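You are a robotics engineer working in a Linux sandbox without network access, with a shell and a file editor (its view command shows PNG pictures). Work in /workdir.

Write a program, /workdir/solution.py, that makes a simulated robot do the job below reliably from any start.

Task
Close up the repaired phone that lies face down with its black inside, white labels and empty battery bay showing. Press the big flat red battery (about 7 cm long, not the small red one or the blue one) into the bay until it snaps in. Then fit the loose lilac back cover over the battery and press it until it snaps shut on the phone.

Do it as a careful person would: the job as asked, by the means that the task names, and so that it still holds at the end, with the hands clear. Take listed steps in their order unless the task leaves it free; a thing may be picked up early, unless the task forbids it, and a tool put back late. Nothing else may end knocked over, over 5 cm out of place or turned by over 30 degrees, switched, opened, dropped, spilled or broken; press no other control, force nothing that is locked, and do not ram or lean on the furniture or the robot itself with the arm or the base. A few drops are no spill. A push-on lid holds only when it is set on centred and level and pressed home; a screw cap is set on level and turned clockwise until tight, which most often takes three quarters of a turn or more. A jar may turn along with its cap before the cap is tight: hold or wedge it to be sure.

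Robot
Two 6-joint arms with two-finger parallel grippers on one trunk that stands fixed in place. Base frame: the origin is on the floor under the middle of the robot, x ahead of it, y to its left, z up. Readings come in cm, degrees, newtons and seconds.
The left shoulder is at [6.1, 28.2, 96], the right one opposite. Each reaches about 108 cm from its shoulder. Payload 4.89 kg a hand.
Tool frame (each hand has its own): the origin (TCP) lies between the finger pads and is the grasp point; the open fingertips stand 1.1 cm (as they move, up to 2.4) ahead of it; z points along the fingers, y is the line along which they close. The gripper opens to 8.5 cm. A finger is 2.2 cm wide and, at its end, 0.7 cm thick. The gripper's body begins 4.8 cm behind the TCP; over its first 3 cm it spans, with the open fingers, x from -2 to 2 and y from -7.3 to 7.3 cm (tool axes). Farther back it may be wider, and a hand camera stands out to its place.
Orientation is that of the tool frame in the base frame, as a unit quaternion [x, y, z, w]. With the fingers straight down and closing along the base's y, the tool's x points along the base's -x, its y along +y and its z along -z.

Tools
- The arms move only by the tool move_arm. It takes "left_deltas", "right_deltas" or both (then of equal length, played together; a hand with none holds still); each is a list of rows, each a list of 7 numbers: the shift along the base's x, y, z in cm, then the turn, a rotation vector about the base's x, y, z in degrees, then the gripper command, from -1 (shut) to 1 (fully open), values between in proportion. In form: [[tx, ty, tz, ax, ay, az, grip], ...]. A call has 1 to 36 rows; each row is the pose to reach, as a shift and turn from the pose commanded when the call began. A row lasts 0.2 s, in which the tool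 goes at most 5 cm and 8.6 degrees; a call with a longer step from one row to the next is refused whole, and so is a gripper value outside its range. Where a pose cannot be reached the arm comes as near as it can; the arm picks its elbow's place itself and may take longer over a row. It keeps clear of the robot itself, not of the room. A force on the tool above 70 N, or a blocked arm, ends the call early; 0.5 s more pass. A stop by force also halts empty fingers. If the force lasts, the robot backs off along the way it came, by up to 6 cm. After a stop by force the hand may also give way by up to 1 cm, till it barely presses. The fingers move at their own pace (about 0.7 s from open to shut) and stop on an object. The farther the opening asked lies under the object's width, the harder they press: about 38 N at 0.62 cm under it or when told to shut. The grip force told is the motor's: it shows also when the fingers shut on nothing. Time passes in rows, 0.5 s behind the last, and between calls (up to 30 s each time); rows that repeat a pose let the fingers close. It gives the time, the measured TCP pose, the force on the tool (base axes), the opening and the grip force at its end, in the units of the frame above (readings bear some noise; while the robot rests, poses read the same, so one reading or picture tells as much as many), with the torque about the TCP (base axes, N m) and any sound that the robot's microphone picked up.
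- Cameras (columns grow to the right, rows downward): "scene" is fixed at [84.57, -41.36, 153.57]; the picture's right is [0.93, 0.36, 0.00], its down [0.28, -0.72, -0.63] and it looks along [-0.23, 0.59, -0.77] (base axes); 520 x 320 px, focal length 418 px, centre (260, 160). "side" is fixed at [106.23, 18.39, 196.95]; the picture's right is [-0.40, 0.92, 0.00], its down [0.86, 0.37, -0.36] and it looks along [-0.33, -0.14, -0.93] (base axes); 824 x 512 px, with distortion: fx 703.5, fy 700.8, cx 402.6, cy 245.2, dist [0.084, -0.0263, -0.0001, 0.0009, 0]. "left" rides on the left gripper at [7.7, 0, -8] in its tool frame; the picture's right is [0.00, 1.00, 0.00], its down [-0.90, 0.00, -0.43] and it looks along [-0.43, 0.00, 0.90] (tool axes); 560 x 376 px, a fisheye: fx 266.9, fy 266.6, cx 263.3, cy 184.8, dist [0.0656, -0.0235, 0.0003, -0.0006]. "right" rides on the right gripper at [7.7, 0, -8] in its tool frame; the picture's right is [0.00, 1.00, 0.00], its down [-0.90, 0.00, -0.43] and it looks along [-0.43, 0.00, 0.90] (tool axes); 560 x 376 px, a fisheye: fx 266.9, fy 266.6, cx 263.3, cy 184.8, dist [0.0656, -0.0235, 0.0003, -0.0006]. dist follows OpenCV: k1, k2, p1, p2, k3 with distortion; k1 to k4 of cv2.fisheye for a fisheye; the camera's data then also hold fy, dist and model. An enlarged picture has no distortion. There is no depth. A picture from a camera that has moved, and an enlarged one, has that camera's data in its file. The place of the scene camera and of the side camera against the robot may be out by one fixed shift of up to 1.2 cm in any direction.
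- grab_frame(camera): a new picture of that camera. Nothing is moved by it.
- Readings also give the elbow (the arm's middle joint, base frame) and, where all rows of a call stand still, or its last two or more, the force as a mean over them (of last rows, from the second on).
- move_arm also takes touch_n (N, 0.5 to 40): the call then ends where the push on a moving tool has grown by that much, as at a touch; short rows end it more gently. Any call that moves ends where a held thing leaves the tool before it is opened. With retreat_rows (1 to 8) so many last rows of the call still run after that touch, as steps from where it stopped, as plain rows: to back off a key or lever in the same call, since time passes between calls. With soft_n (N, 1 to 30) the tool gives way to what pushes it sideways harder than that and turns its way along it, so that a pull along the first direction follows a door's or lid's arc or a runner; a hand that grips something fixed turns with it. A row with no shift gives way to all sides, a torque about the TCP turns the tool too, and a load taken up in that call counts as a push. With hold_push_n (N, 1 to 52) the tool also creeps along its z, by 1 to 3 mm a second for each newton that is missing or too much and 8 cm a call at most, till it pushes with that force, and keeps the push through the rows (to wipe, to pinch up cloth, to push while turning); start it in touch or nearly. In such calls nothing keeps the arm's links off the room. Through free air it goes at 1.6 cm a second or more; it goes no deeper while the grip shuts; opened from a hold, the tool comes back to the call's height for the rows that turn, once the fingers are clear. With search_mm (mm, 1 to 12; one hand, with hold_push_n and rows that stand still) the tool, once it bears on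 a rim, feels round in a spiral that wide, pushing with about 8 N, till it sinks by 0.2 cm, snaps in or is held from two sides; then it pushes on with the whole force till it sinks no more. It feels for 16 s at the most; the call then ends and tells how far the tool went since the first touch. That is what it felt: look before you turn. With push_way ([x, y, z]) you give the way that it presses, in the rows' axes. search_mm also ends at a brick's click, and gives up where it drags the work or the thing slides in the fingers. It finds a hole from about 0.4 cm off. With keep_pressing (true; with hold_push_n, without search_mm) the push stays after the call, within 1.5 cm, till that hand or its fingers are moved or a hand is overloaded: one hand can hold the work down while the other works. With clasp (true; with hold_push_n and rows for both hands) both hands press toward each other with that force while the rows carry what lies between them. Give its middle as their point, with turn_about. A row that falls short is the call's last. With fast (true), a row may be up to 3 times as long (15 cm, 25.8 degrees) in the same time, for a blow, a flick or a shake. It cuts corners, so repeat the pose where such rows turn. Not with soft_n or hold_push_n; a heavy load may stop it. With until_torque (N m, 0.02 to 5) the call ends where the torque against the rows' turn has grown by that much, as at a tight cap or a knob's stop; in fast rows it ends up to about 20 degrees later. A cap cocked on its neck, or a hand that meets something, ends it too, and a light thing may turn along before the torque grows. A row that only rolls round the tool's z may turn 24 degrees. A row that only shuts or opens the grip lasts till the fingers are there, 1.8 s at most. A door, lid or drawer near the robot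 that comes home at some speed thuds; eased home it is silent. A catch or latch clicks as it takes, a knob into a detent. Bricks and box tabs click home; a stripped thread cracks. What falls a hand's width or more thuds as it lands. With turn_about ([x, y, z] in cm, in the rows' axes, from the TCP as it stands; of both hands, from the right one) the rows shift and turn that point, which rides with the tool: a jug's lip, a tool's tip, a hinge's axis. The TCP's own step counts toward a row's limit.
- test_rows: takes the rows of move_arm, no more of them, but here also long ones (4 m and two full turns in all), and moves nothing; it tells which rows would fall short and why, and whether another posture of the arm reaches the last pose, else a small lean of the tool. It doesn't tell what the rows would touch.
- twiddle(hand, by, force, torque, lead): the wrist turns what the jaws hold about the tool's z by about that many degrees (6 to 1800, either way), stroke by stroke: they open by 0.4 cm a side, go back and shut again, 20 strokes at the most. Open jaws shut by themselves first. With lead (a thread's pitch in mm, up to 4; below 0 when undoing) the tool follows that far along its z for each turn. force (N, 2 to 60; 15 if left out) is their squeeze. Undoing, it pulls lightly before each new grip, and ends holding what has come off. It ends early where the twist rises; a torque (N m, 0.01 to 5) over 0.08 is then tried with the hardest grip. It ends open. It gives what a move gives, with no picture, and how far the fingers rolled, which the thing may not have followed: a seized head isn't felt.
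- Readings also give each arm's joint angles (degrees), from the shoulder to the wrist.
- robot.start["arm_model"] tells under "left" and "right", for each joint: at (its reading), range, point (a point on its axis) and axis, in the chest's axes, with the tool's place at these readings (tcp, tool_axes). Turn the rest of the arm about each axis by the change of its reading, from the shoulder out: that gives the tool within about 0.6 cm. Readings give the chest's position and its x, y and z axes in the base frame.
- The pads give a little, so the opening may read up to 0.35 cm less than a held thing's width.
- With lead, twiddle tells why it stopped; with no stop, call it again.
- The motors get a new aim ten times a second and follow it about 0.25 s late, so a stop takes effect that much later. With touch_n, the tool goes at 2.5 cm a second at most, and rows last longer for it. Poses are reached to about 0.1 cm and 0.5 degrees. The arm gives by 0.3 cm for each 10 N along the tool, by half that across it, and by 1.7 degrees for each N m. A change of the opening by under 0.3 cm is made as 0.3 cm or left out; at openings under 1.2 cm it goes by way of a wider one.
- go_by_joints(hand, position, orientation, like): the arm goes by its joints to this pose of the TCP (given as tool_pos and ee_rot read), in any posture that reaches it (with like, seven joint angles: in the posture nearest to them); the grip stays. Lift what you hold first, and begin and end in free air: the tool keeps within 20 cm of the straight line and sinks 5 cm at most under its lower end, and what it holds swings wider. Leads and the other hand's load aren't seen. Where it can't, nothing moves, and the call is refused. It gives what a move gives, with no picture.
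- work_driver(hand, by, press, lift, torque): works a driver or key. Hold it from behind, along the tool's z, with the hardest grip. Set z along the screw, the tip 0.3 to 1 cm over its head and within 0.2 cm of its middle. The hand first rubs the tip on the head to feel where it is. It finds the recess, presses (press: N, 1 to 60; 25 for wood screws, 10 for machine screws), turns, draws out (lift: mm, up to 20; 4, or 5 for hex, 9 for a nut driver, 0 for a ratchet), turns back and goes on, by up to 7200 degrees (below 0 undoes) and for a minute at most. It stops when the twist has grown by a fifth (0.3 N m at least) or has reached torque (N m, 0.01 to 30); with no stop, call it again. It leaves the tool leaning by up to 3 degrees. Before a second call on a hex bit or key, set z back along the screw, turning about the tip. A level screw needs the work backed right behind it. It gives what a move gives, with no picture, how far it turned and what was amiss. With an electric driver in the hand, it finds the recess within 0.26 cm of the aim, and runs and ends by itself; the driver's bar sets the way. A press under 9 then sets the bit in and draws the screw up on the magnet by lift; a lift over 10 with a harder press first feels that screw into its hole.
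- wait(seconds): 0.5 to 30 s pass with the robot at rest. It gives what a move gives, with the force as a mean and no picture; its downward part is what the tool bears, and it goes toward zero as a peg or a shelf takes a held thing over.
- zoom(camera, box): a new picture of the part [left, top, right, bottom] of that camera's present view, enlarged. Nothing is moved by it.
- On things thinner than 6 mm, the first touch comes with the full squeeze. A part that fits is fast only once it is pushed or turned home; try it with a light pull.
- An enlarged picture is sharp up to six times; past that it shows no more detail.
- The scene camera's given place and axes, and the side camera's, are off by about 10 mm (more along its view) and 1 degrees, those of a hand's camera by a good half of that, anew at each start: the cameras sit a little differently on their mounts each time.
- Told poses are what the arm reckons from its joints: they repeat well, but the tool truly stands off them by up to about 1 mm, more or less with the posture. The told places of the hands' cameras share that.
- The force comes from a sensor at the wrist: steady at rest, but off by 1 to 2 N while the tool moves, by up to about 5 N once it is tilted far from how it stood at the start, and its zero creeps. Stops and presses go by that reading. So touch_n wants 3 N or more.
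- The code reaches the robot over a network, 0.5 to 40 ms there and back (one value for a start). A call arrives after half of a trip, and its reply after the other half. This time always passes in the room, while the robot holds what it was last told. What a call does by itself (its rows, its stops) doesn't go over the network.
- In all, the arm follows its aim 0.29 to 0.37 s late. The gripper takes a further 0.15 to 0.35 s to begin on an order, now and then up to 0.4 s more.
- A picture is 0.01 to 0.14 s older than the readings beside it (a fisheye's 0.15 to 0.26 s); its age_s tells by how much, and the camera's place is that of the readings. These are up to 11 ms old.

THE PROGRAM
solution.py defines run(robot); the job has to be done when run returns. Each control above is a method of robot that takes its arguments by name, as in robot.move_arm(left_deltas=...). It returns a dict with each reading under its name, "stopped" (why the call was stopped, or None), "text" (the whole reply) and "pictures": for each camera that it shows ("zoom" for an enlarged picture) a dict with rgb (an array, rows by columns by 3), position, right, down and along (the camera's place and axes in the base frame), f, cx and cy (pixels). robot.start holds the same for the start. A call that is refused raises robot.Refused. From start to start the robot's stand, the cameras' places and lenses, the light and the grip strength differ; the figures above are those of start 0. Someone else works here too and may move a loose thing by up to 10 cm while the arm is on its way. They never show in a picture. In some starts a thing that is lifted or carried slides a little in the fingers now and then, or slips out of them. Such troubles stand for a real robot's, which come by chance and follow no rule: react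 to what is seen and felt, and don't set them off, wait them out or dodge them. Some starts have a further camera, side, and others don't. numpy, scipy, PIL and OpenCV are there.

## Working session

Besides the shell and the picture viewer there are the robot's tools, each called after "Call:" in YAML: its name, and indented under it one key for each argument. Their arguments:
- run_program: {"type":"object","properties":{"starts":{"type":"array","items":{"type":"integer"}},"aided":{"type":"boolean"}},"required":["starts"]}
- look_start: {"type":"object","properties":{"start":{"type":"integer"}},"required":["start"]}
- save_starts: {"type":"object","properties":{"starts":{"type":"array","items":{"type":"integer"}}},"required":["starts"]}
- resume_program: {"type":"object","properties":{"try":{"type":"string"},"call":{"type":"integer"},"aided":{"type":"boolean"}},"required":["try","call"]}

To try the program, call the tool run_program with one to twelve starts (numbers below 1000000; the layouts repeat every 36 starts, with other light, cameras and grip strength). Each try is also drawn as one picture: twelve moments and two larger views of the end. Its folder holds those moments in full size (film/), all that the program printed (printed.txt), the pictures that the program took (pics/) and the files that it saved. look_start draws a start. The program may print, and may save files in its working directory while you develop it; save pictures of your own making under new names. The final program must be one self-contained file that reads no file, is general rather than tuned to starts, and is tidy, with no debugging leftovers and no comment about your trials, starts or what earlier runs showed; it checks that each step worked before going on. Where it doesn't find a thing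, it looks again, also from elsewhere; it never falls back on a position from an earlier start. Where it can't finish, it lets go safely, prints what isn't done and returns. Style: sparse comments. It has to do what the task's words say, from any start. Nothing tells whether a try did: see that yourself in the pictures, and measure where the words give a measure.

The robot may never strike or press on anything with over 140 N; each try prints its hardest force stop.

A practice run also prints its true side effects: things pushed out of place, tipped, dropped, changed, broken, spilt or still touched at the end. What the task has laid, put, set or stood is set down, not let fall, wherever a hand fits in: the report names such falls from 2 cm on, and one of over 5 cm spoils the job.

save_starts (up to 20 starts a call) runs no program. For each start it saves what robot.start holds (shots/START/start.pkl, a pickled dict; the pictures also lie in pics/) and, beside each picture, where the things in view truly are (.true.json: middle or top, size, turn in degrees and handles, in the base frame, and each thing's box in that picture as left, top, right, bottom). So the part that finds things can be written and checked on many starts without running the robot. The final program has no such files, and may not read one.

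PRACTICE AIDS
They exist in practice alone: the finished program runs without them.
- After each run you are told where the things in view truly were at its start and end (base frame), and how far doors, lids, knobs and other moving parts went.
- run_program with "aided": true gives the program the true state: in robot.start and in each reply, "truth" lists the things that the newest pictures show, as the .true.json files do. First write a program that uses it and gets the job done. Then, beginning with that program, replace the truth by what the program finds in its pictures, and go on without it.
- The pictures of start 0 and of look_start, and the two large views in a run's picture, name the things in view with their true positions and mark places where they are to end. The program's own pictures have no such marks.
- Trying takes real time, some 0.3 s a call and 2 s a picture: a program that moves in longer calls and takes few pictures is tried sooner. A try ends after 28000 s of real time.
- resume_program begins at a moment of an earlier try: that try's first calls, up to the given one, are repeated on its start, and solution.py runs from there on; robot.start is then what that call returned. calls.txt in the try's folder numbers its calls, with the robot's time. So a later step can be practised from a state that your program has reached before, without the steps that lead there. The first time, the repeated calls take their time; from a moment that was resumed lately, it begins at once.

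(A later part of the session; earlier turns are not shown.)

```bash
cd /workdir && ls && cat build.sh && wc -l core.py arm.py job.py && cat sm.sh && ./sm.sh 031_start104 | head -150
```

```text
__pycache__
an.py
arm.py
arm_v0.py
arm_v1.py
ba.py
ba2.py
ba3.py
ba4.py
base0.py
build.sh
core.py
core_v0.py
core_v1.py
dbg.py
ds.py
exp1.py
exp2.py
exp3.py
exp4.py
exp5.py
exp6.py
exp7.py
fitm.py
geo.py
geo2.py
he_battery.pkl
he_cover.pkl
he_phone.pkl
job.py
job_v1.py
lg.py
lib0.py
m1.png
m2.png
mont.py
mv.py
pics
pv.py
runs
shots
sm.sh
solution.py
start0
survey.py
t1.py
t2.py
t3.py
t_drop.py
t_lean.py
t_move.py
t_pop.py
tile.py
variant.txt
#!/bin/sh
cd /workdir
if [ "$1" = final ]; then cat core.py arm.py job.py | grep -v '# dbg$' > solution.py; else cat core.py arm.py job.py dbg.py $1 > solution.py; fi
python3 -m py_compile solution.py && wc -l solution.py
  346 core.py
  155 arm.py
  319 job.py
  820 total
#!/bin/sh
for d in /workdir/runs/$1*; do echo "== $d"; grep -v "  fit\|  screws" $d/trace.txt | cut -c1-${2:-170}; done
== /workdir/runs/031_start104
  8   9.5 right survey [-0.393  0.089 -0.288] [-0.277 -0.493 -0.44 ] 77.95 [387, 232, 356, 109, 212, 337]
 11  16.6 found phone [88.88   0.127 77.947] h90.03 s0.00
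 13  16.6 found battery [ 88.868 -16.847  77.988] h90.10 s0.14
 15  16.6 found cover [88.912 17.174 77.904] h90.02 s0.07
 16  16.6 stance right 0 15
 18  30.8 above [ 88.894 -16.901  77.942] h90.05 s0.31 heights [-0.027 -0.013  0.006  0.019] 
 20  35.6 bench seen 77.94 felt 77.99 True
 23  40.7 PRINT Trying again: stopped in row 5 (right hand): the held thing left the tool; the commanded pose is now the measured one.
 27  44.7 found battery [ 88.834 -16.91   78.   ] h91.23 s0.41
 28  44.7 stance right 0 15
 30  48.5 above [ 88.813 -16.9    78.042] h91.24 s0.40 heights [0.023 0.044 0.063 0.083] 
 32  53.4 bench seen 78.04 felt 77.97 True
 36  58.5 lifted [ 88.714 -16.914  80.785] h91.24 s0.17 4.76 18.9
 38  60.8 PRINT Trying again: stopped in row 8 (right hand): the held thing left the tool; the commanded pose is now the measured one.
 47  74.9 found battery [88.919 -6.682 79.203] h93.20 s19.87
 48  74.9 stance right 0 15
 50  81.6 above [88.938 -6.667 79.183] h93.03 s19.97 heights [ 0.018 -0.025  2.452  2.41 ] 
 55  89.9 lifted [88.867 -6.705 80.833] h92.88 s0.17 4.76 18.9
 58  91.4 phone [88.922  0.11  77.876] h90.30 s0.00 z -0.09 
 63  95.1  hover [ 0.012  0.057 -0.036] h0.01 s0.25
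 66  97.7  hover [-0.04  -0.061 -0.019] h0.01 s0.23
 69 100.2  hover [ 0.063  0.043 -0.009] h-0.00 s0.17
 72 102.8  hover [-0.003 -0.017  0.043] h-0.00 s0.21
 74 105.7  touch [ 0.001 -0.018  0.326] h-0.02 s0.19 heights [1.249 1.238 1.232 1.221] tool 79.20
 76 108.4 stance right 0 15
 78 109.7 above [88.928 -0.27  78.882] h90.36 s0.22 heights [0.91  0.926 0.898 0.914] 
 84 119.9  press 0 [-2.7, -0.6, 11.9] snaps 1
 87 124.9 stance right 0 15
 89 126.2 above [88.926 -0.269 78.906] h90.35 s0.36 heights [0.911 0.937 0.935 0.961] 
 90 126.2 bay [-0.395  0.007  0.969] h0.03 s0.55
100 142.1 left survey [ 0.127 -0.038 -1.95 ] [ 0.025  0.168 -0.32 ] 78.0 [602, 359, 483, 150, 278, 590]
101 142.1 stance left 180 15
103 145.8 above [88.939 17.088 78.042] h90.06 s0.24 heights [0.073 0.073 0.02  0.019] 
105 150.7 bench seen 78.04 felt 78.02 True
109 155.8 lifted [88.855 17.084 80.893] h90.09 s0.11 5.56 19.1
111 158.0 PRINT Trying again: stopped in row 8 (left hand): the held thing left the tool; the commanded pose is now the measured one.
115 162.0 found cover [98.068  4.864 78.88 ] h22.86 s7.12
130 167.7 stance right 0 45
132 173.8 above [98.007  4.844 78.744] h22.72 s7.33 heights [ 1.661  1.464  0.084 -0.113] 
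137 182.3 lifted [97.998  4.726 80.139] h23.06 s2.86 5.56 18.6
144 192.5 PRINT Trying again: stopped in row 7 (right hand): the held thing left the tool; the commanded pose is now the measured one.
148 196.5 found cover [89.244  1.988 79.264] h91.01 s4.42
152 196.5 stance right 0 30
154 200.4 above [89.218  1.979 79.265] h91.05 s4.80 heights [1.331 1.748 0.843 1.26 ] 
159 208.0 lifted [89.184  1.943 80.944] h91.20 s1.47 5.6 19.7
159 208.0 set aside
166 221.9 found cover [80.41   0.102 77.901] h90.62 s0.14
173 235.0 found battery [88.914 -0.282 78.833] h90.96 s0.31
174 235.0 stance right 0 15
176 241.0 above [88.873 -0.313 78.84 ] h91.05 s0.20 heights [0.868 0.883 0.857 0.872] 
182 251.0  press 0 [-3.1, -0.2, 11.5] snaps 1
185 255.8 stance right 0 15
187 257.1 above [88.868 -0.284 78.888] h91.03 s0.36 heights [0.893 0.919 0.917 0.942] 
188 257.1 bay [-0.396  0.005  0.966] h0.01 s0.34
189 257.1 stance right 0 15
191 259.4 above [80.409  0.095 77.832] h90.65 s0.06 heights [-0.146 -0.144 -0.133 -0.13 ] 
193 264.1 bench seen 77.83 felt 77.99 True
197 269.4 lifted [80.33   0.098 80.928] h90.61 s0.02 5.56 19.5
200 271.9 phone [88.903  0.069 78.041] h91.03 s0.00 z 0.05 
205 276.5  hover [-0.086 -0.057  0.05 ] h0.07 s0.11
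208 279.8  hover [ 0.075  0.01  -0.031] h0.08 s0.13
211 282.2  hover [ 0.046  0.01  -0.001] h0.08 s0.16
213 284.6  touch [ 0.036 -0.     0.149] h0.08 s0.08 heights [1.289 1.296 1.288 1.295] tool 79.25
216 287.3 stance right 0 20
218 288.6 above [88.923  0.128 79.301] h91.11 s0.11 heights [1.302 1.299 1.327 1.324] 
227 302.7  press 0 [-5.2, -1.3, 21.4] snaps 2
231 307.7 stance right 0 20
233 309.0 above [88.912  0.083 79.172] h91.09 s0.07 heights [1.177 1.183 1.186 1.192] 
235 315.0 PRINT Done: the battery and the cover have snapped in.
```

```bash
cd /workdir && cat core.py
```

```text
"""Snap the red battery into the open phone, then snap the back cover on.

Lengths are in cm. Poses are 4x4 matrices in the base frame. A part's own frame lies in the middle of
its underside: x along it toward the phone's speaker end, y across it, z up.
"""
from itertools import product

import cv2
import numpy as np
from scipy.ndimage import gaussian_filter1d, map_coordinates
from scipy.optimize import least_squares
from scipy.spatial.transform import Rotation

inv = np.linalg.inv
norm = np.linalg.norm

OPEN = 8.5
CARRY_HEIGHT = 2.9
SQUEEZE = 0.4
LEANS = (15, 20, 25, 30, 35, 40, 45)
LOOKOUTS = [(82, 4), (82, 24), (68, 14), (86, 14)]
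ROUNDS = 40


# ---------------------------------------------------------------- geometry

def pose(position=(0, 0, 0), turn=(0, 0, 0)):
    """Pose from a position and a rotation vector in degrees."""
    T = np.eye(4)
    T[:3, :3] = Rotation.from_rotvec(turn, degrees=True).as_matrix()
    T[:3, 3] = position
    return T


def turn_of(T):
    return Rotation.from_matrix(T[:3, :3]).as_rotvec(degrees=True)


def apply(T, points):
    return np.asarray(points, float) @ T[:3, :3].T + T[:3, 3]


def shifted(T, shift):
    return pose(shift) @ T


def heading_of(T):
    return np.degrees(np.arctan2(T[1, 0], T[0, 0]))


def slope_of(T):
    return np.degrees(np.arccos(np.clip(T[2, 2], -1, 1)))


def levelled(T, height):
    return pose((*T[:2, 3], height), (0, 0, heading_of(T)))


def tool_pose(position, heading, lean=0.0):
    """Fingers down, the camera on the side of heading, the fingers leaning toward that side."""
    return pose(position, (0, 0, heading)) @ pose(turn=(0, -lean, 0)) @ pose(turn=(180, 0, 0))


def fingertip(opening):
    """The fingertips' edge that a lean brings lowest, in the tool frame; it swings forward as the jaws close."""
    return np.array([-1.1, 0, np.sqrt(5.715 ** 2 - (opening / 2 - 0.55) ** 2) - 3.275])


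def tip_pose(position, stance, opening):
    """The pose of the tool, turned as stance, that has that edge at position."""
    return pose(position) @ stance @ pose(-fingertip(opening))


# ---------------------------------------------------------------- cameras

class View:
    """A hand camera's picture; mount corrects the camera's told pose."""

    def __init__(self, picture, mount):
        self.rgb = picture["rgb"]
        self.size = np.array(self.rgb.shape[1::-1])
        self.focal = np.array([picture["f"], picture.get("fy", picture["f"])])
        self.centre = np.array([picture["cx"], picture["cy"]]) - 0.5
        self.fisheye = picture["dist"] if picture.get("model") == "fisheye" else None
        axes = np.column_stack([picture["right"], picture["down"], picture["along"]])
        self.told = pose(picture["position"], Rotation.from_matrix(axes).as_rotvec(degrees=True))
        self.pose = self.told @ mount
        self.hidden = np.zeros(self.rgb.shape[:2], np.uint8)

    def _bend(self, angle):
        return angle * np.polyval([*self.fisheye[::-1], 1], angle ** 2)

    def project(self, points):
        p = apply(inv(self.pose), points)
        if self.fisheye is None:
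            return self.centre + self.focal * p[..., :2] / np.maximum(p[..., 2:], 1e-3)
        r = norm(p[..., :2], axis=-1, keepdims=True) + 1e-9
        return self.centre + self.focal * p[..., :2] / r * self._bend(np.minimum(np.arctan2(r, p[..., 2:]), 1.5))

    def rays(self, pixels):
        """Unit rays of a fisheye picture, in the camera's frame."""
        q = (pixels - self.centre) / self.focal
        r = norm(q, axis=1, keepdims=True) + 1e-9
        angles = np.linspace(0, 1.5, 600)
        angle = np.interp(r, self._bend(angles), angles)
        return np.hstack([np.sin(angle) * q / r, np.cos(angle)])

    def hide(self, corners):
        """Leave out what lies behind the body with these corners."""
        cv2.fillConvexPoly(self.hidden, cv2.convexHull(np.clip(self.project(corners), -2e4, 2e4).astype(np.int32)), 1)

    def shows(self, pixels, margin=4):
        near = np.clip(pixels, margin, self.size - 1 - margin)
        return np.all(near == pixels, axis=-1) & (self.hidden[near[..., 1].astype(int), near[..., 0].astype(int)] == 0)

    def channel(self, name, gamma=1.0):
        r, g, b = np.moveaxis(255 * (self.rgb.astype(np.float32) / 255) ** gamma, -1, 0)
        return {"redness": r - g, "green": g, "blue": b}[name]


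def features(view):
    grey = cv2.createCLAHE(3.0, (8, 6)).apply(cv2.cvtColor(view.rgb, cv2.COLOR_RGB2GRAY))
    keys, words = cv2.SIFT_create(2500, contrastThreshold=0.02, enable_precise_upscale=True).detectAndCompute(grey, None)
    return np.array([k.pt for k in keys]), words


def shared_rays(a, b, seen_a, seen_b):
    """Rays to the features in both views, without those that ride along with the camera."""
    pairs = cv2.BFMatcher().knnMatch(seen_a[1], seen_b[1], k=2)
    i, j = np.array([(m.queryIdx, m.trainIdx) for m, n in pairs if m.distance < 0.8 * n.distance]).reshape(-1, 2).T
    moved = norm(seen_a[0][i] - seen_b[0][j], axis=1) > 5
    return a.rays(seen_a[0][i[moved]]), b.rays(seen_b[0][j[moved]])


def transfer_error(Ta, Tb, rays_a, rays_b, height):
    """Angle (radians) by which rays miss each other if their features lie on a level plane."""
    d = rays_a @ Ta[:3, :3].T
    points = Ta[:3, 3] + d * (height - Ta[2, 3]) / np.minimum(d[:, 2:], -0.05)
    p = apply(inv(Tb), points)
    return p / norm(p, axis=1, keepdims=True) - rays_b


def calibrate(views):
    """The camera's mounting error and the bench's height, from the bench's grain in several views.

    The first two views differ by a shift alone. Also gives the number of features that agree.
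    """
    seen = [features(v) for v in views]
    links = [(a, b, *shared_rays(views[a], views[b], seen[a], seen[b]))
             for b in range(len(views)) for a in range(b)]

    def errors(x, links):
        mount = pose(x[:3], x[3:6])
        return [transfer_error(views[a].told @ mount, views[b].told @ mount, p, q, x[6]) for a, b, p, q in links]

    heights = views[0].told[2, 3] - np.arange(12, 60, 0.25)
    votes = [np.exp(-(norm(errors([0] * 6 + [z], links[:1])[0], axis=1) / 0.015) ** 2).sum() for z in heights]
    x = np.array([0.0] * 6 + [heights[np.argmax(votes)]])
    for gate in (0.15, 0.04, 0.012, 0.006):
        near = [norm(e, axis=1) < gate for e in errors(x, links)]
        kept = [(a, b, p[k], q[k]) for (a, b, p, q), k in zip(links, near)]
        x = least_squares(lambda y: np.r_[np.vstack(errors(y, kept)).ravel() * 4 / gate, y[:6] / 0.7], x,
                          loss="cauchy").x
    return pose(x[:3], x[3:6]), x[6], [int(k.sum()) for k in near]


# ---------------------------------------------------------------- the parts' looks

def rectangle(x0, x1, y0, y1, z, radius=0.0, spacing=0.15):
    """Rows of point and outward normal round a rectangle with rounded corners."""
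    rows, inset = [], max(radius, 0.12)
    for x in np.arange(x0 + inset, x1 - inset, spacing):
        rows += [(x, y0, z, 0, -1, 0), (x, y1, z, 0, 1, 0)]
    for y in np.arange(y0 + inset, y1 - inset, spacing):
        rows += [(x0, y, z, -1, 0, 0), (x1, y, z, 1, 0, 0)]
    return np.array(rows)


def circle(x, y, z, radius, count=16):
    a = np.linspace(0, 2 * np.pi, count, endpoint=False)
    normals = np.column_stack([np.cos(a), np.sin(a), 0 * a])
    return np.hstack([[x, y, z] + radius * normals, normals])


class Edges:
    """Edge points of a part; sign is 1 where the inside is the brighter in that channel."""

    def __init__(self, rows, channel, sign=1, outline=False):
        self.points, self.normals = rows[:, :3], rows[:, 3:]
        self.channel, self.sign, self.outline = channel, sign, outline

    def moved(self, T):
        rows = np.hstack([apply(T, self.points), self.normals @ T[:3, :3].T])
        return Edges(rows, self.channel, self.sign, self.outline)


class Part:
    """patches paint the part from above, for the coarse search: (x0, x1, y0, y1, shade)."""

    def __init__(self, name, size, channel, ground, patches, edges, lies_flat=False):
        self.name, self.edges, self.lies_flat = name, edges, lies_flat
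        self.length, self.width, self.height = self.size = size
        self.channel, self.ground, self.patches = channel, ground, patches

    def corners(self, T, margin=0.0):
        x, y = self.length / 2 + margin, self.width / 2 + margin
        return apply(T, [(a * x, b * y, z) for a in (-1, 1) for b in (-1, 1) for z in (0, self.height)])

    def template(self, cell, heading):
        half = np.abs(self.corners(pose(turn=(0, 0, heading)), 1.0)).max(axis=0)[:2]
        n = np.ceil(half / cell).astype(int)
        x, y = np.mgrid[-n[0]:n[0] + 1, -n[1]:n[1] + 1] * cell
        c, s = np.cos(np.radians(heading)), np.sin(np.radians(heading))
        x, y = c * x + s * y, c * y - s * x
        image = np.full(x.shape, self.ground, np.float32)
        for x0, x1, y0, y1, shade in self.patches:
            image[(x > x0) & (x < x1) & (y > y0) & (y < y1)] = shade
        mask = (abs(x) < self.length / 2 + 1.0) & (abs(y) < self.width / 2 + 1.0)
        return cv2.GaussianBlur(image, (0, 0), 0.8), mask.astype(np.float32)


BATTERY_TOP = (-3.568, 3.568, -2.387, 2.387)
BATTERY_LABEL = (2.254, 3.029, -0.24, 1.98)
BATTERY = Part("battery", (7.13, 4.77, 0.49), "redness", 0.0,
               [(*BATTERY_TOP, 1.0), (*BATTERY_LABEL, 0.0), (-2.9, -2.2, -1.6, 1.6, 0.4)],
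               [Edges(rectangle(*BATTERY_TOP, 0.48, spacing=0.2), "redness", outline=True),
                Edges(rectangle(*BATTERY_LABEL, 0.51, spacing=0.1), "green"),
                Edges(rectangle(-0.992, 0.43, -0.941, 0.941, 0.51, radius=0.2), "green")])

GRILLE = (4.0, 4.895, -1.065, 0.69)
COVER = Part("cover", (12.86, 5.58, 0.48), "blue", 0.0,
             [(-6.43, 6.43, -2.785, 2.785, 1.0), (*GRILLE, 0.4)],
             [Edges(rectangle(-6.43, 6.43, -2.785, 2.785, 0.47, radius=0.8, spacing=0.2), "blue", outline=True),
              Edges(np.array([(x, y, 0.48, n, 0, 0) for x, n in ((4.0, -1), (4.895, 1)) for y in np.linspace(-0.99, 0.615, 7)]
                             + [(x, y, 0.48, 0, n, 0) for y, n in ((-1.065, -1), (0.69, 1)) for x in (4.12, 4.45, 4.78)]), "blue", -1)])

BAY_LABELS = [(-0.408, 2.916, -1.827, 1.827), (-3.397, -0.997, 0.398, 1.797), (-3.397, -0.997, -1.797, -0.398)]
SCREWS = Edges(np.vstack([circle(x, y, 1.07, 0.155) for x in (-5.842, 5.842) for y in (-2.147, 2.147)]), "green")
PHONE = Part("phone", (12.6, 5.4, 1.44), "green", 0.4,
             [(-6.3, 6.3, -2.7, 2.7, 0.0), (*BAY_LABELS[0], 1.0), (*BAY_LABELS[1], 0.6), (*BAY_LABELS[2], 0.6),
              (-5.85, -4.75, -0.81, 1.59, 0.4)],
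             [Edges(np.vstack([rectangle(*r, 0.95, spacing=0.2) for r in BAY_LABELS]), "green"), SCREWS],
             lies_flat=True)


def loaded_phone(bay):
    """The phone with the battery at this pose in it."""
    patches = [(x0 + bay[0, 3], x1 + bay[0, 3], *rest) for x0, x1, *rest in BATTERY.patches]
    edges = [edges.moved(bay) for edges in BATTERY.edges] + [SCREWS]
    return Part("phone", PHONE.size, "redness", 0.0, patches, edges, lies_flat=True)


def candidates(view, part, bench, count=3, cell=0.25):
    """Poses at which the view, redrawn from above, looks most like the part."""
    z = bench + part.height
    reach = min(1.8 * (view.pose[2, 3] - z), 45)
    origin = view.pose[:2, 3] - reach
    x, y = np.mgrid[:2 * reach:cell, :2 * reach:cell]
    pixels = view.project(np.stack([x + origin[0], y + origin[1], np.full_like(x, z)], -1)).astype(np.float32)
    image = cv2.remap(cv2.GaussianBlur(view.channel(part.channel), (0, 0), 1.0), pixels[..., 0], pixels[..., 1],
                      cv2.INTER_LINEAR, borderMode=cv2.BORDER_REPLICATE)
    best, best_heading = np.zeros(image.shape), np.zeros(image.shape)
    for heading in range(0, 360, 5):
        template, mask = part.template(cell, heading)
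        template = (template - (template * mask).sum() / mask.sum()) * mask
        mean = cv2.filter2D(image, -1, mask / mask.sum())
        spread = np.maximum(cv2.filter2D(image * image, -1, mask / mask.sum()) - mean * mean, 0)
        score = cv2.filter2D(image, -1, template) / (norm(template) * np.sqrt(mask.sum() * (spread + 60)))
        best_heading[score > best] = heading
        best = np.maximum(best, score)
    best[~view.shows(pixels)] = 0
    found = []
    for _ in range(count):
        i = np.unravel_index(best.argmax(), best.shape)
        if best[i] > 0.4:
            found.append(pose((x[i] + origin[0], y[i] + origin[1], bench), (0, 0, best_heading[i])))
        best[np.hypot(x - x[i], y - y[i]) < 4] = 0
    return found


def find_edges(view, image, edges, T, span):
    """The strongest step of the right sign across each edge point, within span (cm)."""
    points, normals = apply(T, edges.points), edges.normals @ T[:3, :3].T
    pixels = view.project(points)
    along = view.project(points + 0.02 * np.cross(T[:3, 2], normals)) - pixels
    along /= norm(along, axis=1, keepdims=True)
    across = along[:, ::-1] * [1, -1]
    scale = np.sum((view.project(points + 0.02 * normals) - pixels) * across, axis=1) / 0.02
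    across *= np.sign(scale)[:, None]
    usable = view.shows(pixels)
    if edges.outline:  # where a side face shows, the outline is not the top's edge
        usable &= np.sum((view.pose[:3, 3] - points) * normals, axis=1) < 0.3
    steps = np.arange(-1, 1.001, 0.025)[None] * (span * abs(scale)[:, None] + 2)
    samples = (pixels[:, None, None] + steps[..., None, None] * across[:, None, None]
               + np.array([-1, 0, 1])[:, None] * along[:, None, None])
    profile = map_coordinates(image, [samples[..., 1], samples[..., 0]], order=1, mode="nearest").mean(axis=2)
    pitch = steps[:, 1] - steps[:, 0]
    slope = -edges.sign * gaussian_filter1d(profile, max(0.8 / np.median(pitch), 0.7), order=1, mode="nearest") / pitch[:, None]
    k = slope[:, 1:-1].argmax(axis=1) + 1
    a, b, c = (slope[np.arange(len(k)), k + d] for d in (-1, 0, 1))
    peak = (b >= a) & (b >= c) & (b > 1.0)
    offset = steps[np.arange(len(k)), k] + pitch * np.clip(0.5 * (c - a) / np.maximum(2 * b - a - c, 1e-6), -1, 1)
    good = usable & peak & (b > 0.25 * np.median(b[usable]) if usable.any() else False)
    return edges.points[good], (pixels + offset[:, None] * across)[good], across[good], abs(scale[good]), usable.sum()


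def fit(view, part, guess, span=0.4, give=1.0):
    """Refine a pose on the part's edges, sought within span (cm) at first.

    give is how far the height may be off the guess. Also gives the share of edge points that agree,
    for each set of edges that is in view.
    """
    images = {e.channel: cv2.GaussianBlur(view.channel(e.channel, 2.2), (0, 0), 0.6) for e in part.edges}
    tilt = 0.02 if part.lies_flat else 10
    loose = np.array([10, 10, give, tilt, tilt, 100])
    x = np.zeros(6)
    for span in [s for s in (0.8, 0.55, 0.4, 0.2, 0.1, 0.06) if s <= span]:
        found = [find_edges(view, images[e.channel], e, guess @ pose(x[:3], x[3:]), span) for e in part.edges]
        points, pixels, across, scale = (np.concatenate([f[k] for f in found]) for k in range(4))
        if len(points) < 20:
            return guess, np.zeros(1)

        def misses(y):
            return np.sum((view.project(apply(guess @ pose(y[:3], y[3:]), points)) - pixels) * across, axis=1) / scale

        for _ in range(4):
            weight = 1 / np.sqrt(1 + (misses(x) / (span / 5)) ** 2) / (span / 2)
            x = least_squares(lambda y: np.r_[misses(y) * weight, y / loose], x, method="lm").x
    agree = np.split(abs(misses(x)) < 0.02 + 0.4 / scale, np.cumsum([len(f[0]) for f in found])[:-1])
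    shares = [a.sum() / f[4] for a, f, e in zip(agree, found, part.edges) if f[4] > 0.25 * len(e.points)]
    return guess @ pose(x[:3], x[3:]), np.array(shares or [0.0])


def recognise(view, part, guess, bench):
    """The pose of the part near guess, either way round, on the bench or on the phone; else None."""
    sight = (view.pose[:3, 3] - guess[:3, 3]) / (view.pose[2, 3] - guess[2, 3])
    best, best_share = None, 0.55
    for span, rise in ((0.4, 0), (0.8, 0), (0.8, 0.7), (0.8, 1.4)):
        for turn in (0, 180):
            T, shares = fit(view, part, shifted(guess, rise * sight) @ pose(turn=(0, 0, turn)), span)
            log("  fit", part.name, span, rise, turn, show(T), shares)  # dbg
            if shares.min() > best_share and len(shares) > 1 and -0.8 < T[2, 3] - bench < 4 and slope_of(T) < 45:
                best, best_share = T, shares.min()
            if best_share > 0.8:
                return best
    return best
```

```bash
cd /workdir && cat arm.py
```

```text
# ---------------------------------------------------------------- arms

class Trouble(Exception):
    """A step went wrong; a new attempt may mend it."""


class Stuck(Exception):
    """The job can't be finished."""


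class Arm:
    """One arm and its camera. aim is the pose last commanded; snaps counts the snaps heard, less the pops."""

    def __init__(self, robot, name):
        self.robot, self.name = robot, name
        self.side = 1 if name == "left" else -1
        self.base = np.add(robot.start["arm_model"][name]["point"][0], robot.start["chest position"])
        self.state = robot.start
        self.aim = self.home = self.pose
        self.opening = OPEN
        self.snaps = 0
        self.mount, self.bench = np.eye(4), None
        self.lens = View(robot.start["pictures"][name], self.mount)
        self.told_camera = inv(self.pose) @ self.lens.told

    @property
    def pose(self):
        turn = Rotation.from_quat(self.state[self.name + "_ee_rot"]).as_rotvec(degrees=True)
        return pose(self.state[self.name + "_tool_pos"], turn)

    @property
    def camera(self):
        return self.pose @ self.told_camera @ self.mount

    @property
    def width(self):
        return self.state[self.name + "_width"]

    @property
    def push(self):
        return self.state[self.name + "_contact_force"][2]

    @property
    def holding(self):
        return self.width > self.opening + SQUEEZE / 3 and self.state[self.name + "_gripper_force"] > 8

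    def row(self, T, share=1.0):
        shift, turn = T[:3, 3] - self.aim[:3, 3], turn_of(T @ inv(self.aim))
        return [float(v) for v in (*shift * share, *turn * share, 2 * self.opening / OPEN - 1)]

    def go(self, T, step=4.0, rest=2, **options):
        """Move in a straight line, step cm a row. Gives why the move was stopped, if it was."""
        whole = np.array(self.row(T))
        count = int(np.clip(np.ceil(max(norm(whole[:3]) / step, norm(whole[3:6]) / 8)), 1, 36 - rest))
        rows = [self.row(T, min(k / count, 1)) for k in range(1, count + rest + 1)]
        self.state = self.robot.move_arm(**{self.name + "_deltas": rows}, **options)
        heard = str(self.state.get("heard"))
        self.snaps += heard.count("snap") - heard.count("pop")
        stopped = self.state["stopped"]
        if not stopped:
            self.aim = T
        elif "on the row's line" in stopped:
            share = (self.pose[:3, 3] - self.aim[:3, 3]) @ whole[:3] / max(whole[:3] @ whole[:3], 1e-9)
            self.aim = pose(self.aim[:3, 3] + share * whole[:3], share * whole[3:6]) @ pose(turn=turn_of(self.aim))
        else:
            self.aim = self.pose
        return stopped

    def move(self, T, step=4.0, rest=2):
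        stopped = self.go(T, step, rest)
        if stopped:
            raise Trouble(stopped)

    def rise(self, height):
        return self.go(shifted(self.aim, (0, 0, height)), step=2)

    def lower(self, depth, step=0.1):
        """Go down by depth at the most. Gives whether the tool touched something."""
        return bool(self.go(shifted(self.aim, (0, 0, -depth)), step, rest=0, touch_n=4)) or self.push > 3

    def set_jaws(self, opening):
        self.opening = opening
        self.go(self.aim, rest=5)

    def reaches(self, poses, spare=1.5):
        """Whether the arm gets to all these poses with some stretch to spare."""
        rows = []
        for T in poses:
            out = (T[:3, 3] - self.base) * [1, 1, 0]
            rows.append(self.row(shifted(T, spare * out / norm(out))))
        return "every row is in reach" in self.robot.test_rows(**{self.name + "_deltas": rows})["text"]

    def let_go(self):
        """Set down whatever is held, and open the fingers above everything."""
        if self.holding:
            self.lower(self.aim[2, 3] - self.bench)
            self.set_jaws(min(self.width + 1.5, OPEN))
        if self.bench is not None and self.aim[2, 3] < self.bench + 6:
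            self.rise(self.bench + 9 - self.aim[2, 3])
        if self.opening < OPEN:
            self.set_jaws(OPEN)

    def withdraw(self):
        self.let_go()
        self.go(self.home)

    def picture(self):
        return View(self.robot.grab_frame(camera=self.name)["pictures"][self.name], self.mount)

    def close_up(self, points):
        """An enlarged view of the points."""
        self.lens.pose = self.camera
        pixels = np.clip(self.lens.project(points), 0, self.lens.size)
        low, high = np.floor(pixels.min(axis=0)), np.ceil(pixels.max(axis=0))
        if min(high - low) < 12:
            return self.picture()
        box = [int(v) for v in (*low, *high)]
        return View(self.robot.zoom(camera=self.name, box=box)["pictures"]["zoom"], self.mount)

    def survey(self):
        """Calibrate the camera on the bench, seen from several sides."""
        inward = 180 + 90 * self.side
        for x in (76, 70, 79):
            views = []
            for ahead, y, z, heading, lean in ((0, 32, 99, 180, 0), (0, 18, 99, 180, 0),
                                               (4, 22, 97, inward, 20), (4, 20, 89, inward, 0)):
                self.move(tool_pose((x + ahead, y * self.side, z), heading, lean))
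                views.append(self.picture())
            mount, bench, counts = calibrate(views)
            log(self.name, "survey", mount[:3, 3], turn_of(mount), round(bench, 2), counts)  # dbg
            if sorted(counts)[1] >= 15:
                self.mount, self.bench = mount, bench
                return
        raise Stuck(f"the {self.name} camera doesn't make out the bench")

    def take_bench(self, seen, felt):
        """Bring the heights that the camera gives into line with a touch on the bench."""
        self.mount = self.mount @ inv(self.camera) @ shifted(self.camera, (0, 0, felt - seen))
        self.bench = felt

    def examine(self, part, guess, behind=None):
        view = self.close_up(part.corners(guess, 1.0))
        if behind is not None:
            view.hide(behind)
        return recognise(view, part, guess, self.bench)

    def spot(self, part, behind=None):
        """The part's pose, if the camera shows it from where it is."""
        for guess in candidates(self.picture(), part, self.bench):
            T = self.examine(part, guess, behind)
            if T is not None:
                return T
        return None
```

```bash
cd /workdir && cat job.py
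```

```text
# ---------------------------------------------------------------- the job

class Step:
    """How a part goes onto the phone.

    grip_height is that of the fingertips over the part's underside. The underside has entered its seat
    when it is less than entered above the bench, and lies in it when it is less than lying above it.
    """

    def __init__(self, part, seat, grip_height, entered, lying):
        self.part, self.seat = part, pose(seat)
        self.grip_height, self.entered, self.lying = grip_height, entered, lying

    def grip(self, stance):
        """The tool's pose in the frame of the gripped part."""
        return tip_pose((-0.35 * stance[0, 0], 0, self.grip_height), stance, self.part.width)


BATTERY_STEP = Step(BATTERY, (-0.39, 0, 0.96), grip_height=0.17, entered=1.4, lying=1.2)
COVER_STEP = Step(COVER, (0, 0, 1.09), grip_height=0.07, entered=1.37, lying=1.37)
STEPS = [BATTERY_STEP, COVER_STEP]


class Job:
    """phone and places hold the poses last seen; done counts the steps that are checked and still hold.

    leeway grows whenever a part doesn't seem to enter its seat, until a press has to settle the doubt.
    """

    def __init__(self, robot):
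        self.robot = robot
        self.arms = [Arm(robot, "right"), Arm(robot, "left")]
        self.phone, self.first_place, self.places = None, None, {}
        self.phone_looks = PHONE
        self.done, self.leeway, self.silent_presses = 0, 0.0, 0

    @property
    def snaps(self):
        return sum(arm.snaps for arm in self.arms)

    def do(self):
        self.phone = self.first_place = self.find(PHONE)
        self.places = {step.part: self.find(step.part) for step in STEPS}
        for _ in range(ROUNDS):
            try:
                self.advance()
            except (Trouble, self.robot.Refused) as trouble:
                print(f"Trying again: {trouble}.")
                self.arm.let_go()
            if self.done == len(STEPS):
                return
        raise Stuck(f"the {STEPS[self.done].part.name} won't snap in")

    def advance(self):
        """Look at the part whose turn it is, and do the next thing that it needs."""
        if self.snaps < self.done:
            self.done, self.phone_looks = 0, PHONE
        if self.done == 0 and self.heights(COVER, self.locate(COVER)).max() > 0.6:
            return self.set_aside(COVER_STEP, self.pick(COVER_STEP, *self.approach(COVER_STEP)))
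        step = STEPS[self.done]
        T, stance = self.approach(step)
        snapped = self.snaps > self.done
        heights = self.heights(step.part, T)
        seated = step.seat[2, 3] - 0.35 < heights.min() and heights.max() < step.lying + (0.3 if snapped else self.leeway)
        if seated and snapped:
            self.done, self.leeway = self.done + 1, 0.0
            if step is BATTERY_STEP:
                self.learn_bay(T)
        elif not (seated and self.press(step, T, stance)):
            hold = self.pick(step, T, stance)
            self.arm.snaps -= snapped
            self.place(step, hold)

    def heights(self, part, T):
        """Of the underside's corners, above the bench."""
        return part.corners(T)[::2, 2] - self.arm.bench

    def use(self, arm):
        """Make this the working arm; the other one stays out of the way."""
        if arm is not self.arm:
            self.arm.withdraw()
            self.arm = arm
        if arm.bench is None:
            arm.survey()

    def find(self, part):
        T = None if self.arm.bench is None else self.arm.spot(part)
        for arm in sorted(self.arms, key=lambda a: a is not self.arm):
            for x, y in LOOKOUTS:
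                if T is None:
                    self.use(arm)
                    arm.move(tool_pose((x, y * arm.side, arm.bench + 18), 180, -15))
                    T = arm.spot(part)
        if T is None:
            raise Stuck(f"the {part.name} is not to be seen")
        log("found", part.name, show(T))  # dbg
        return T

    def locate(self, part):
        if part not in self.places:
            self.places[part] = self.find(part)
        return self.places[part]

    def approach(self, step):
        """Bring an open hand over the part. Gives the part's pose and the hand's stance."""
        part = step.part
        for _ in range(3):
            expected = self.locate(part)
            del self.places[part]
            stance = self.choose_stance(step, expected)
            self.arm.opening = part.width + 1.7
            self.arm.move(shifted(expected @ step.grip(stance), (0, 0, 4)))
            T = self.arm.examine(part, expected)
            if T is not None and np.abs(part.corners(T) - part.corners(expected)).max() < 1.5:
                log("above", show(T), "heights", self.heights(part, T), tr(step))  # dbg
                return T, stance
            self.arm.let_go()
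        raise Trouble(f"the {part.name} is not where it was")

    def choose_stance(self, step, T):
        """Take an arm and a small lean of its fingers that reach both the part and its seat, or else the siding."""
        arms = sorted(self.arms, key=lambda arm: norm(T[:3, 3] - arm.base) - 6 * (arm is self.arm))
        goals = [self.phone @ step.seat] + [self.siding()] * int(norm((self.siding() - T)[:2, 3]) > 3)
        for goal, arm in product(goals, arms):
            self.use(arm)
            heading = 0 if goal[:2, 0] @ (goal[:2, 3] - arm.base[:2]) > 0 else 180
            for lean in LEANS:
                stance = tool_pose((0, 0, 0), heading, lean)
                if arm.reaches([shifted(place @ step.grip(stance), (0, 0, z)) for place in (T, goal) for z in (5, 0)]):
                    log("stance", arm.name, heading, lean)  # dbg
                    return stance
        raise Stuck(f"the {step.part.name} or its seat is out of reach")

    def siding(self):
        """A place beside the phone: on the robot's side, unless the phone has come nearer to the bench's edge."""
        sides = [levelled(self.phone, self.arm.bench) @ pose((0, y, 0)) for y in (-8.5, 8.5)]
        return min(sides, key=lambda T: abs(T[0, 3] - self.first_place[0, 3] + 4))

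    def pick(self, step, T, stance):
        """Take the part by its long sides and lift it. Gives the tool's pose in its frame."""
        arm, part = self.arm, step.part
        on_bench = T[2, 3] < arm.bench + 0.6 and slope_of(T) < 2
        T = levelled(T, T[2, 3]) if on_bench else T
        target = T @ step.grip(stance)
        if self.heights(part, T).min() > 0.6 and part.width < PHONE.width:
            # Keep both fingers above the phone; closing, they push a part with one side in the bay to that side.
            roll = np.degrees(np.arcsin(T[2, 1]))
            T = T @ pose(turn=(-roll, 0, 0)) @ pose((0, -0.5 * np.sign(roll) * (abs(roll) > 3), 0))
            target = T @ step.grip(stance)
            sunk = arm.bench + PHONE.height + 0.07 - apply(target, fingertip(part.width))[2]
            target = shifted(target, (0, 0, max(sunk, 0)))
        arm.move(shifted(target, (0, 0, 2)), rest=0)
        if on_bench:
            touched = arm.lower(3.6, step=0.2)
            felt = apply(arm.pose, fingertip(arm.width))[2]
            log("bench seen %.2f felt %.2f" % (T[2, 3], felt), touched)  # dbg
            if not touched or abs(felt - T[2, 3]) > 0.6:
                raise Trouble(f"the fingers don't find the bench beside the {part.name}")
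            arm.take_bench(T[2, 3], felt)
            T, target = (shifted(X, (0, 0, felt - T[2, 3])) for X in (T, target))
            arm.move(target, rest=0)
        elif arm.lower(2, step=0.2) and arm.pose[2, 3] > target[2, 3] + 0.2:
            raise Trouble("something is in the fingers' way")
        arm.set_jaws(part.width - SQUEEZE)
        self.check_held(part)
        hold = inv(T) @ arm.aim
        self.carry(part, levelled(T, arm.bench + CARRY_HEIGHT) @ hold, step=1)
        T = self.see_held(part, hold)[1]
        log("lifted", show(T), arm.width, arm.state[arm.name + "_gripper_force"])  # dbg
        return inv(T) @ arm.aim

    def check_held(self, part):
        if not (self.arm.holding and -0.3 < self.arm.width - part.width < 0.1):
            raise Trouble(f"the fingers don't hold the {part.name}")

    def carry(self, part, T, step=2, rest=2):
        self.arm.move(T, step, rest)
        self.check_held(part)

    def see_held(self, part, hold):
        guess = self.arm.pose @ inv(hold)
        view = self.arm.close_up(PHONE.corners(guess, 0.8))
        T, shares = fit(view, part, guess)
        if shares.min() < 0.55:
            T = recognise(view, part, guess, self.arm.bench)
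        if T is None:
            raise Trouble(f"the {part.name} has shifted in the fingers")
        return view, T

    def see_over_phone(self, part, hold):
        """The part's pose; the phone's is refined where its screws show past the part."""
        view, T = self.see_held(part, hold)
        view.hide(part.corners(T, 0.2))
        phone, shares = fit(view, PHONE, self.phone, span=0.2, give=0.02)
        if shares.min() > 0.6:
            log("  screws", show(inv(self.phone) @ phone), shares)  # dbg
            self.phone = phone
        return T

    def learn_bay(self, T):
        """Measure how the battery at T sits in the phone, so that it can serve as the phone's mark."""
        self.phone = levelled(T, T[2, 3]) @ inv(BATTERY_STEP.seat)
        T = self.see_over_phone(BATTERY, inv(T) @ self.arm.pose)
        self.phone_looks = loaded_phone(levelled(inv(self.phone) @ T, BATTERY_STEP.seat[2, 3]))
        log("bay", show(inv(self.phone) @ T))  # dbg

    def sight_phone(self, part, hold):
        """Measure the phone past the held part, following it if it has been moved. Gives whether that worked."""
        arm, way = self.arm, np.sign(hold[0, 0])
        for back in (5.5, -3, 14):
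            for _ in range(3):
                T = levelled(self.phone, arm.bench + CARRY_HEIGHT) @ pose((-way * back, 0, 0))
                if not arm.reaches([T @ hold], spare=0.3):
                    break
                self.carry(part, T @ hold)
                behind = part.corners(T, 0.4)
                phone = arm.examine(self.phone_looks, self.phone, behind)
                phone = arm.spot(self.phone_looks, behind) if phone is None else phone
                if phone is None:
                    break
                log("phone", show(phone), "z %.2f" % (phone[2, 3] - arm.bench), tr(None))  # dbg
                moved = np.abs(PHONE.corners(phone) - PHONE.corners(self.phone)).max()
                self.phone = phone
                if moved < 1.5:
                    return True
        return False

    def line_up(self, step, hold):
        """Hold the part just above its seat. Gives the tool's pose in the part's frame."""
        arm, part = self.arm, step.part
        height = arm.bench + PHONE.height + 0.2
        aim = levelled(self.phone @ step.seat, height) @ hold
        backward = -0.6 * np.sign(hold[0, 0]) * self.phone[:3, 0]
        self.carry(part, shifted(aim, backward + (0, 0, arm.bench + CARRY_HEIGHT - height)), rest=0)
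        for _ in range(4):
            # The arm stops a little short, and alike each time if it always comes the same way.
            self.carry(part, shifted(aim, backward + (0, 0, 0.3)), rest=0)
            self.carry(part, aim)
            T = self.see_over_phone(part, hold)
            hold = inv(T) @ aim
            hover = levelled(self.phone @ step.seat, height)
            miss = inv(hover) @ T
            log(" hover", show(miss))  # dbg
            if abs(heading_of(miss)) > 0.5 or slope_of(miss) > 1:
                aim = hover @ hold
            elif np.any(abs(miss[:3, 3]) > (0.05, 0.04, 0.15)):
                aim = shifted(aim, 0.8 * (hover[:3, 3] - T[:3, 3]))
            else:
                break
        return hold

    def place(self, step, hold):
        """Lower the held part into its seat and release it; where this grip won't do, set it aside."""
        arm, part = self.arm, step.part
        for _ in range(4):
            if not self.sight_phone(part, hold):
                self.set_aside(step, hold)
                self.phone = self.find(self.phone_looks)
                return
            if not arm.reaches([self.phone @ step.seat @ hold], spare=0.5):
                break
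            hold = self.line_up(step, hold)
            arm.lower(1.2)
            self.check_held(part)
            T = self.see_over_phone(part, hold)
            log(" touch", show(inv(self.phone @ step.seat) @ T), "heights", self.heights(part, T), "tool %.2f" % (arm.pose @ inv(hold))[2, 3])  # dbg
            if self.heights(part, T).max() < step.entered + self.leeway:
                arm.set_jaws(part.width + 1.7)
                self.places[part] = self.phone @ step.seat
                return
            self.leeway = min(self.leeway + 0.04, 0.2)
            hold = inv(T) @ arm.aim
            self.carry(part, levelled(T, arm.bench + CARRY_HEIGHT) @ hold, step=1, rest=0)
        self.set_aside(step, hold)

    def set_aside(self, step, hold):
        log("set aside")  # dbg
        self.carry(step.part, shifted(self.siding(), (0, 0, CARRY_HEIGHT)) @ hold)
        self.arm.let_go()

    def press(self, step, T, stance):
        """Press with the shut fingers, ever harder, until something is heard. Gives whether it was."""
        arm, part, before = self.arm, step.part, self.snaps
        arm.set_jaws(0)
        for along in (0, -0.3, 0.3):
            top = levelled(T, T[2, 3]) @ tip_pose((along * part.length, 0, part.height), stance, 0)
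            arm.move(shifted(top, (0, 0, 0.6)))
            if not arm.lower(1.4):
                raise Trouble(f"the fingers don't meet the {part.name}")
            for _ in range(12):
                if self.snaps != before or arm.push > 36 or arm.go(shifted(arm.aim, (0, 0, -0.25)), rest=1):
                    break
            log(" press", along, arm.state[arm.name + "_contact_force"], "snaps", self.snaps)  # dbg
            arm.go(shifted(top, (0, 0, 4)), step=1)
            if self.snaps != before:
                self.places[part] = T
                break
        else:
            self.silent_presses += 1
        arm.set_jaws(part.width + 1.7)
        if self.silent_presses > 3:
            raise Stuck(f"no snap is heard from the {part.name}")
        return self.snaps != before


def run(robot):
    job = Job(robot)
    try:
        job.do()
    except Exception as reason:
        print(f"Stopped: {reason}.")
    job.arm.withdraw()
    if job.done < len(STEPS):
        print("Not done: snapping in the " + " and the ".join(step.part.name for step in STEPS[job.done:]) + ".")
    else:
        print("Done: the battery and the cover have snapped in.")
```

```bash
cd /workdir && ls runs/031_start104 runs/031_start104/film && cat runs/031_start104/printed.txt | tail -30 && sed -n 105,150p runs/031_start104/calls.txt | cut -c1-220
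```

```text
runs/031_start104:
calls.txt
film
film.png
log.pkl
pics
printed.txt
solution.py
trace.txt

runs/031_start104/film:
00_0s.png
01_23s.png
02_42s.png
03_65s.png
04_88s.png
05_106s.png
06_126s.png
07_151s.png
08_185s.png
09_235s.png
10_279s.png
11_315s.png
Trying again: stopped in row 5 (right hand): the held thing left the tool; the commanded pose is now the measured one.
Trying again: stopped in row 8 (right hand): the held thing left the tool; the commanded pose is now the measured one.
Trying again: stopped in row 8 (left hand): the held thing left the tool; the commanded pose is now the measured one.
Trying again: stopped in row 7 (right hand): the held thing left the tool; the commanded pose is now the measured one.
Done: the battery and the cover have snapped in.
105 150.7 s move_arm
106 151.6 s move_arm
107 154.1 s move_arm
108 155.8 s move_arm
109 155.8 s zoom
110 155.9 s test_rows
111 158.0 s move_arm
112 159.5 s move_arm
113 162.0 s move_arm
114 162.0 s grab_frame
115 164.0 s zoom
116 164.2 s test_rows
117 164.2 s test_rows
118 164.2 s test_rows
119 164.2 s test_rows
120 164.2 s test_rows
121 164.2 s test_rows
122 164.2 s test_rows
123 167.7 s move_arm
124 167.7 s test_rows
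125 167.7 s test_rows
126 167.7 s test_rows
127 167.7 s test_rows
128 167.7 s test_rows
129 167.7 s test_rows
130 167.7 s test_rows
131 173.8 s move_arm
132 173.8 s zoom
133 174.9 s move_arm
134 177.6 s move_arm
135 180.1 s move_arm
136 182.3 s move_arm
137 182.3 s zoom
138 182.5 s test_rows
139 185.4 s move_arm
140 185.4 s zoom
141 187.5 s grab_frame
142 188.6 s zoom
143 190.9 s test_rows
144 192.5 s move_arm
145 194.0 s move_arm
146 196.5 s move_arm
147 196.5 s grab_frame
148 198.5 s zoom
149 198.7 s test_rows
150 198.7 s test_rows
```

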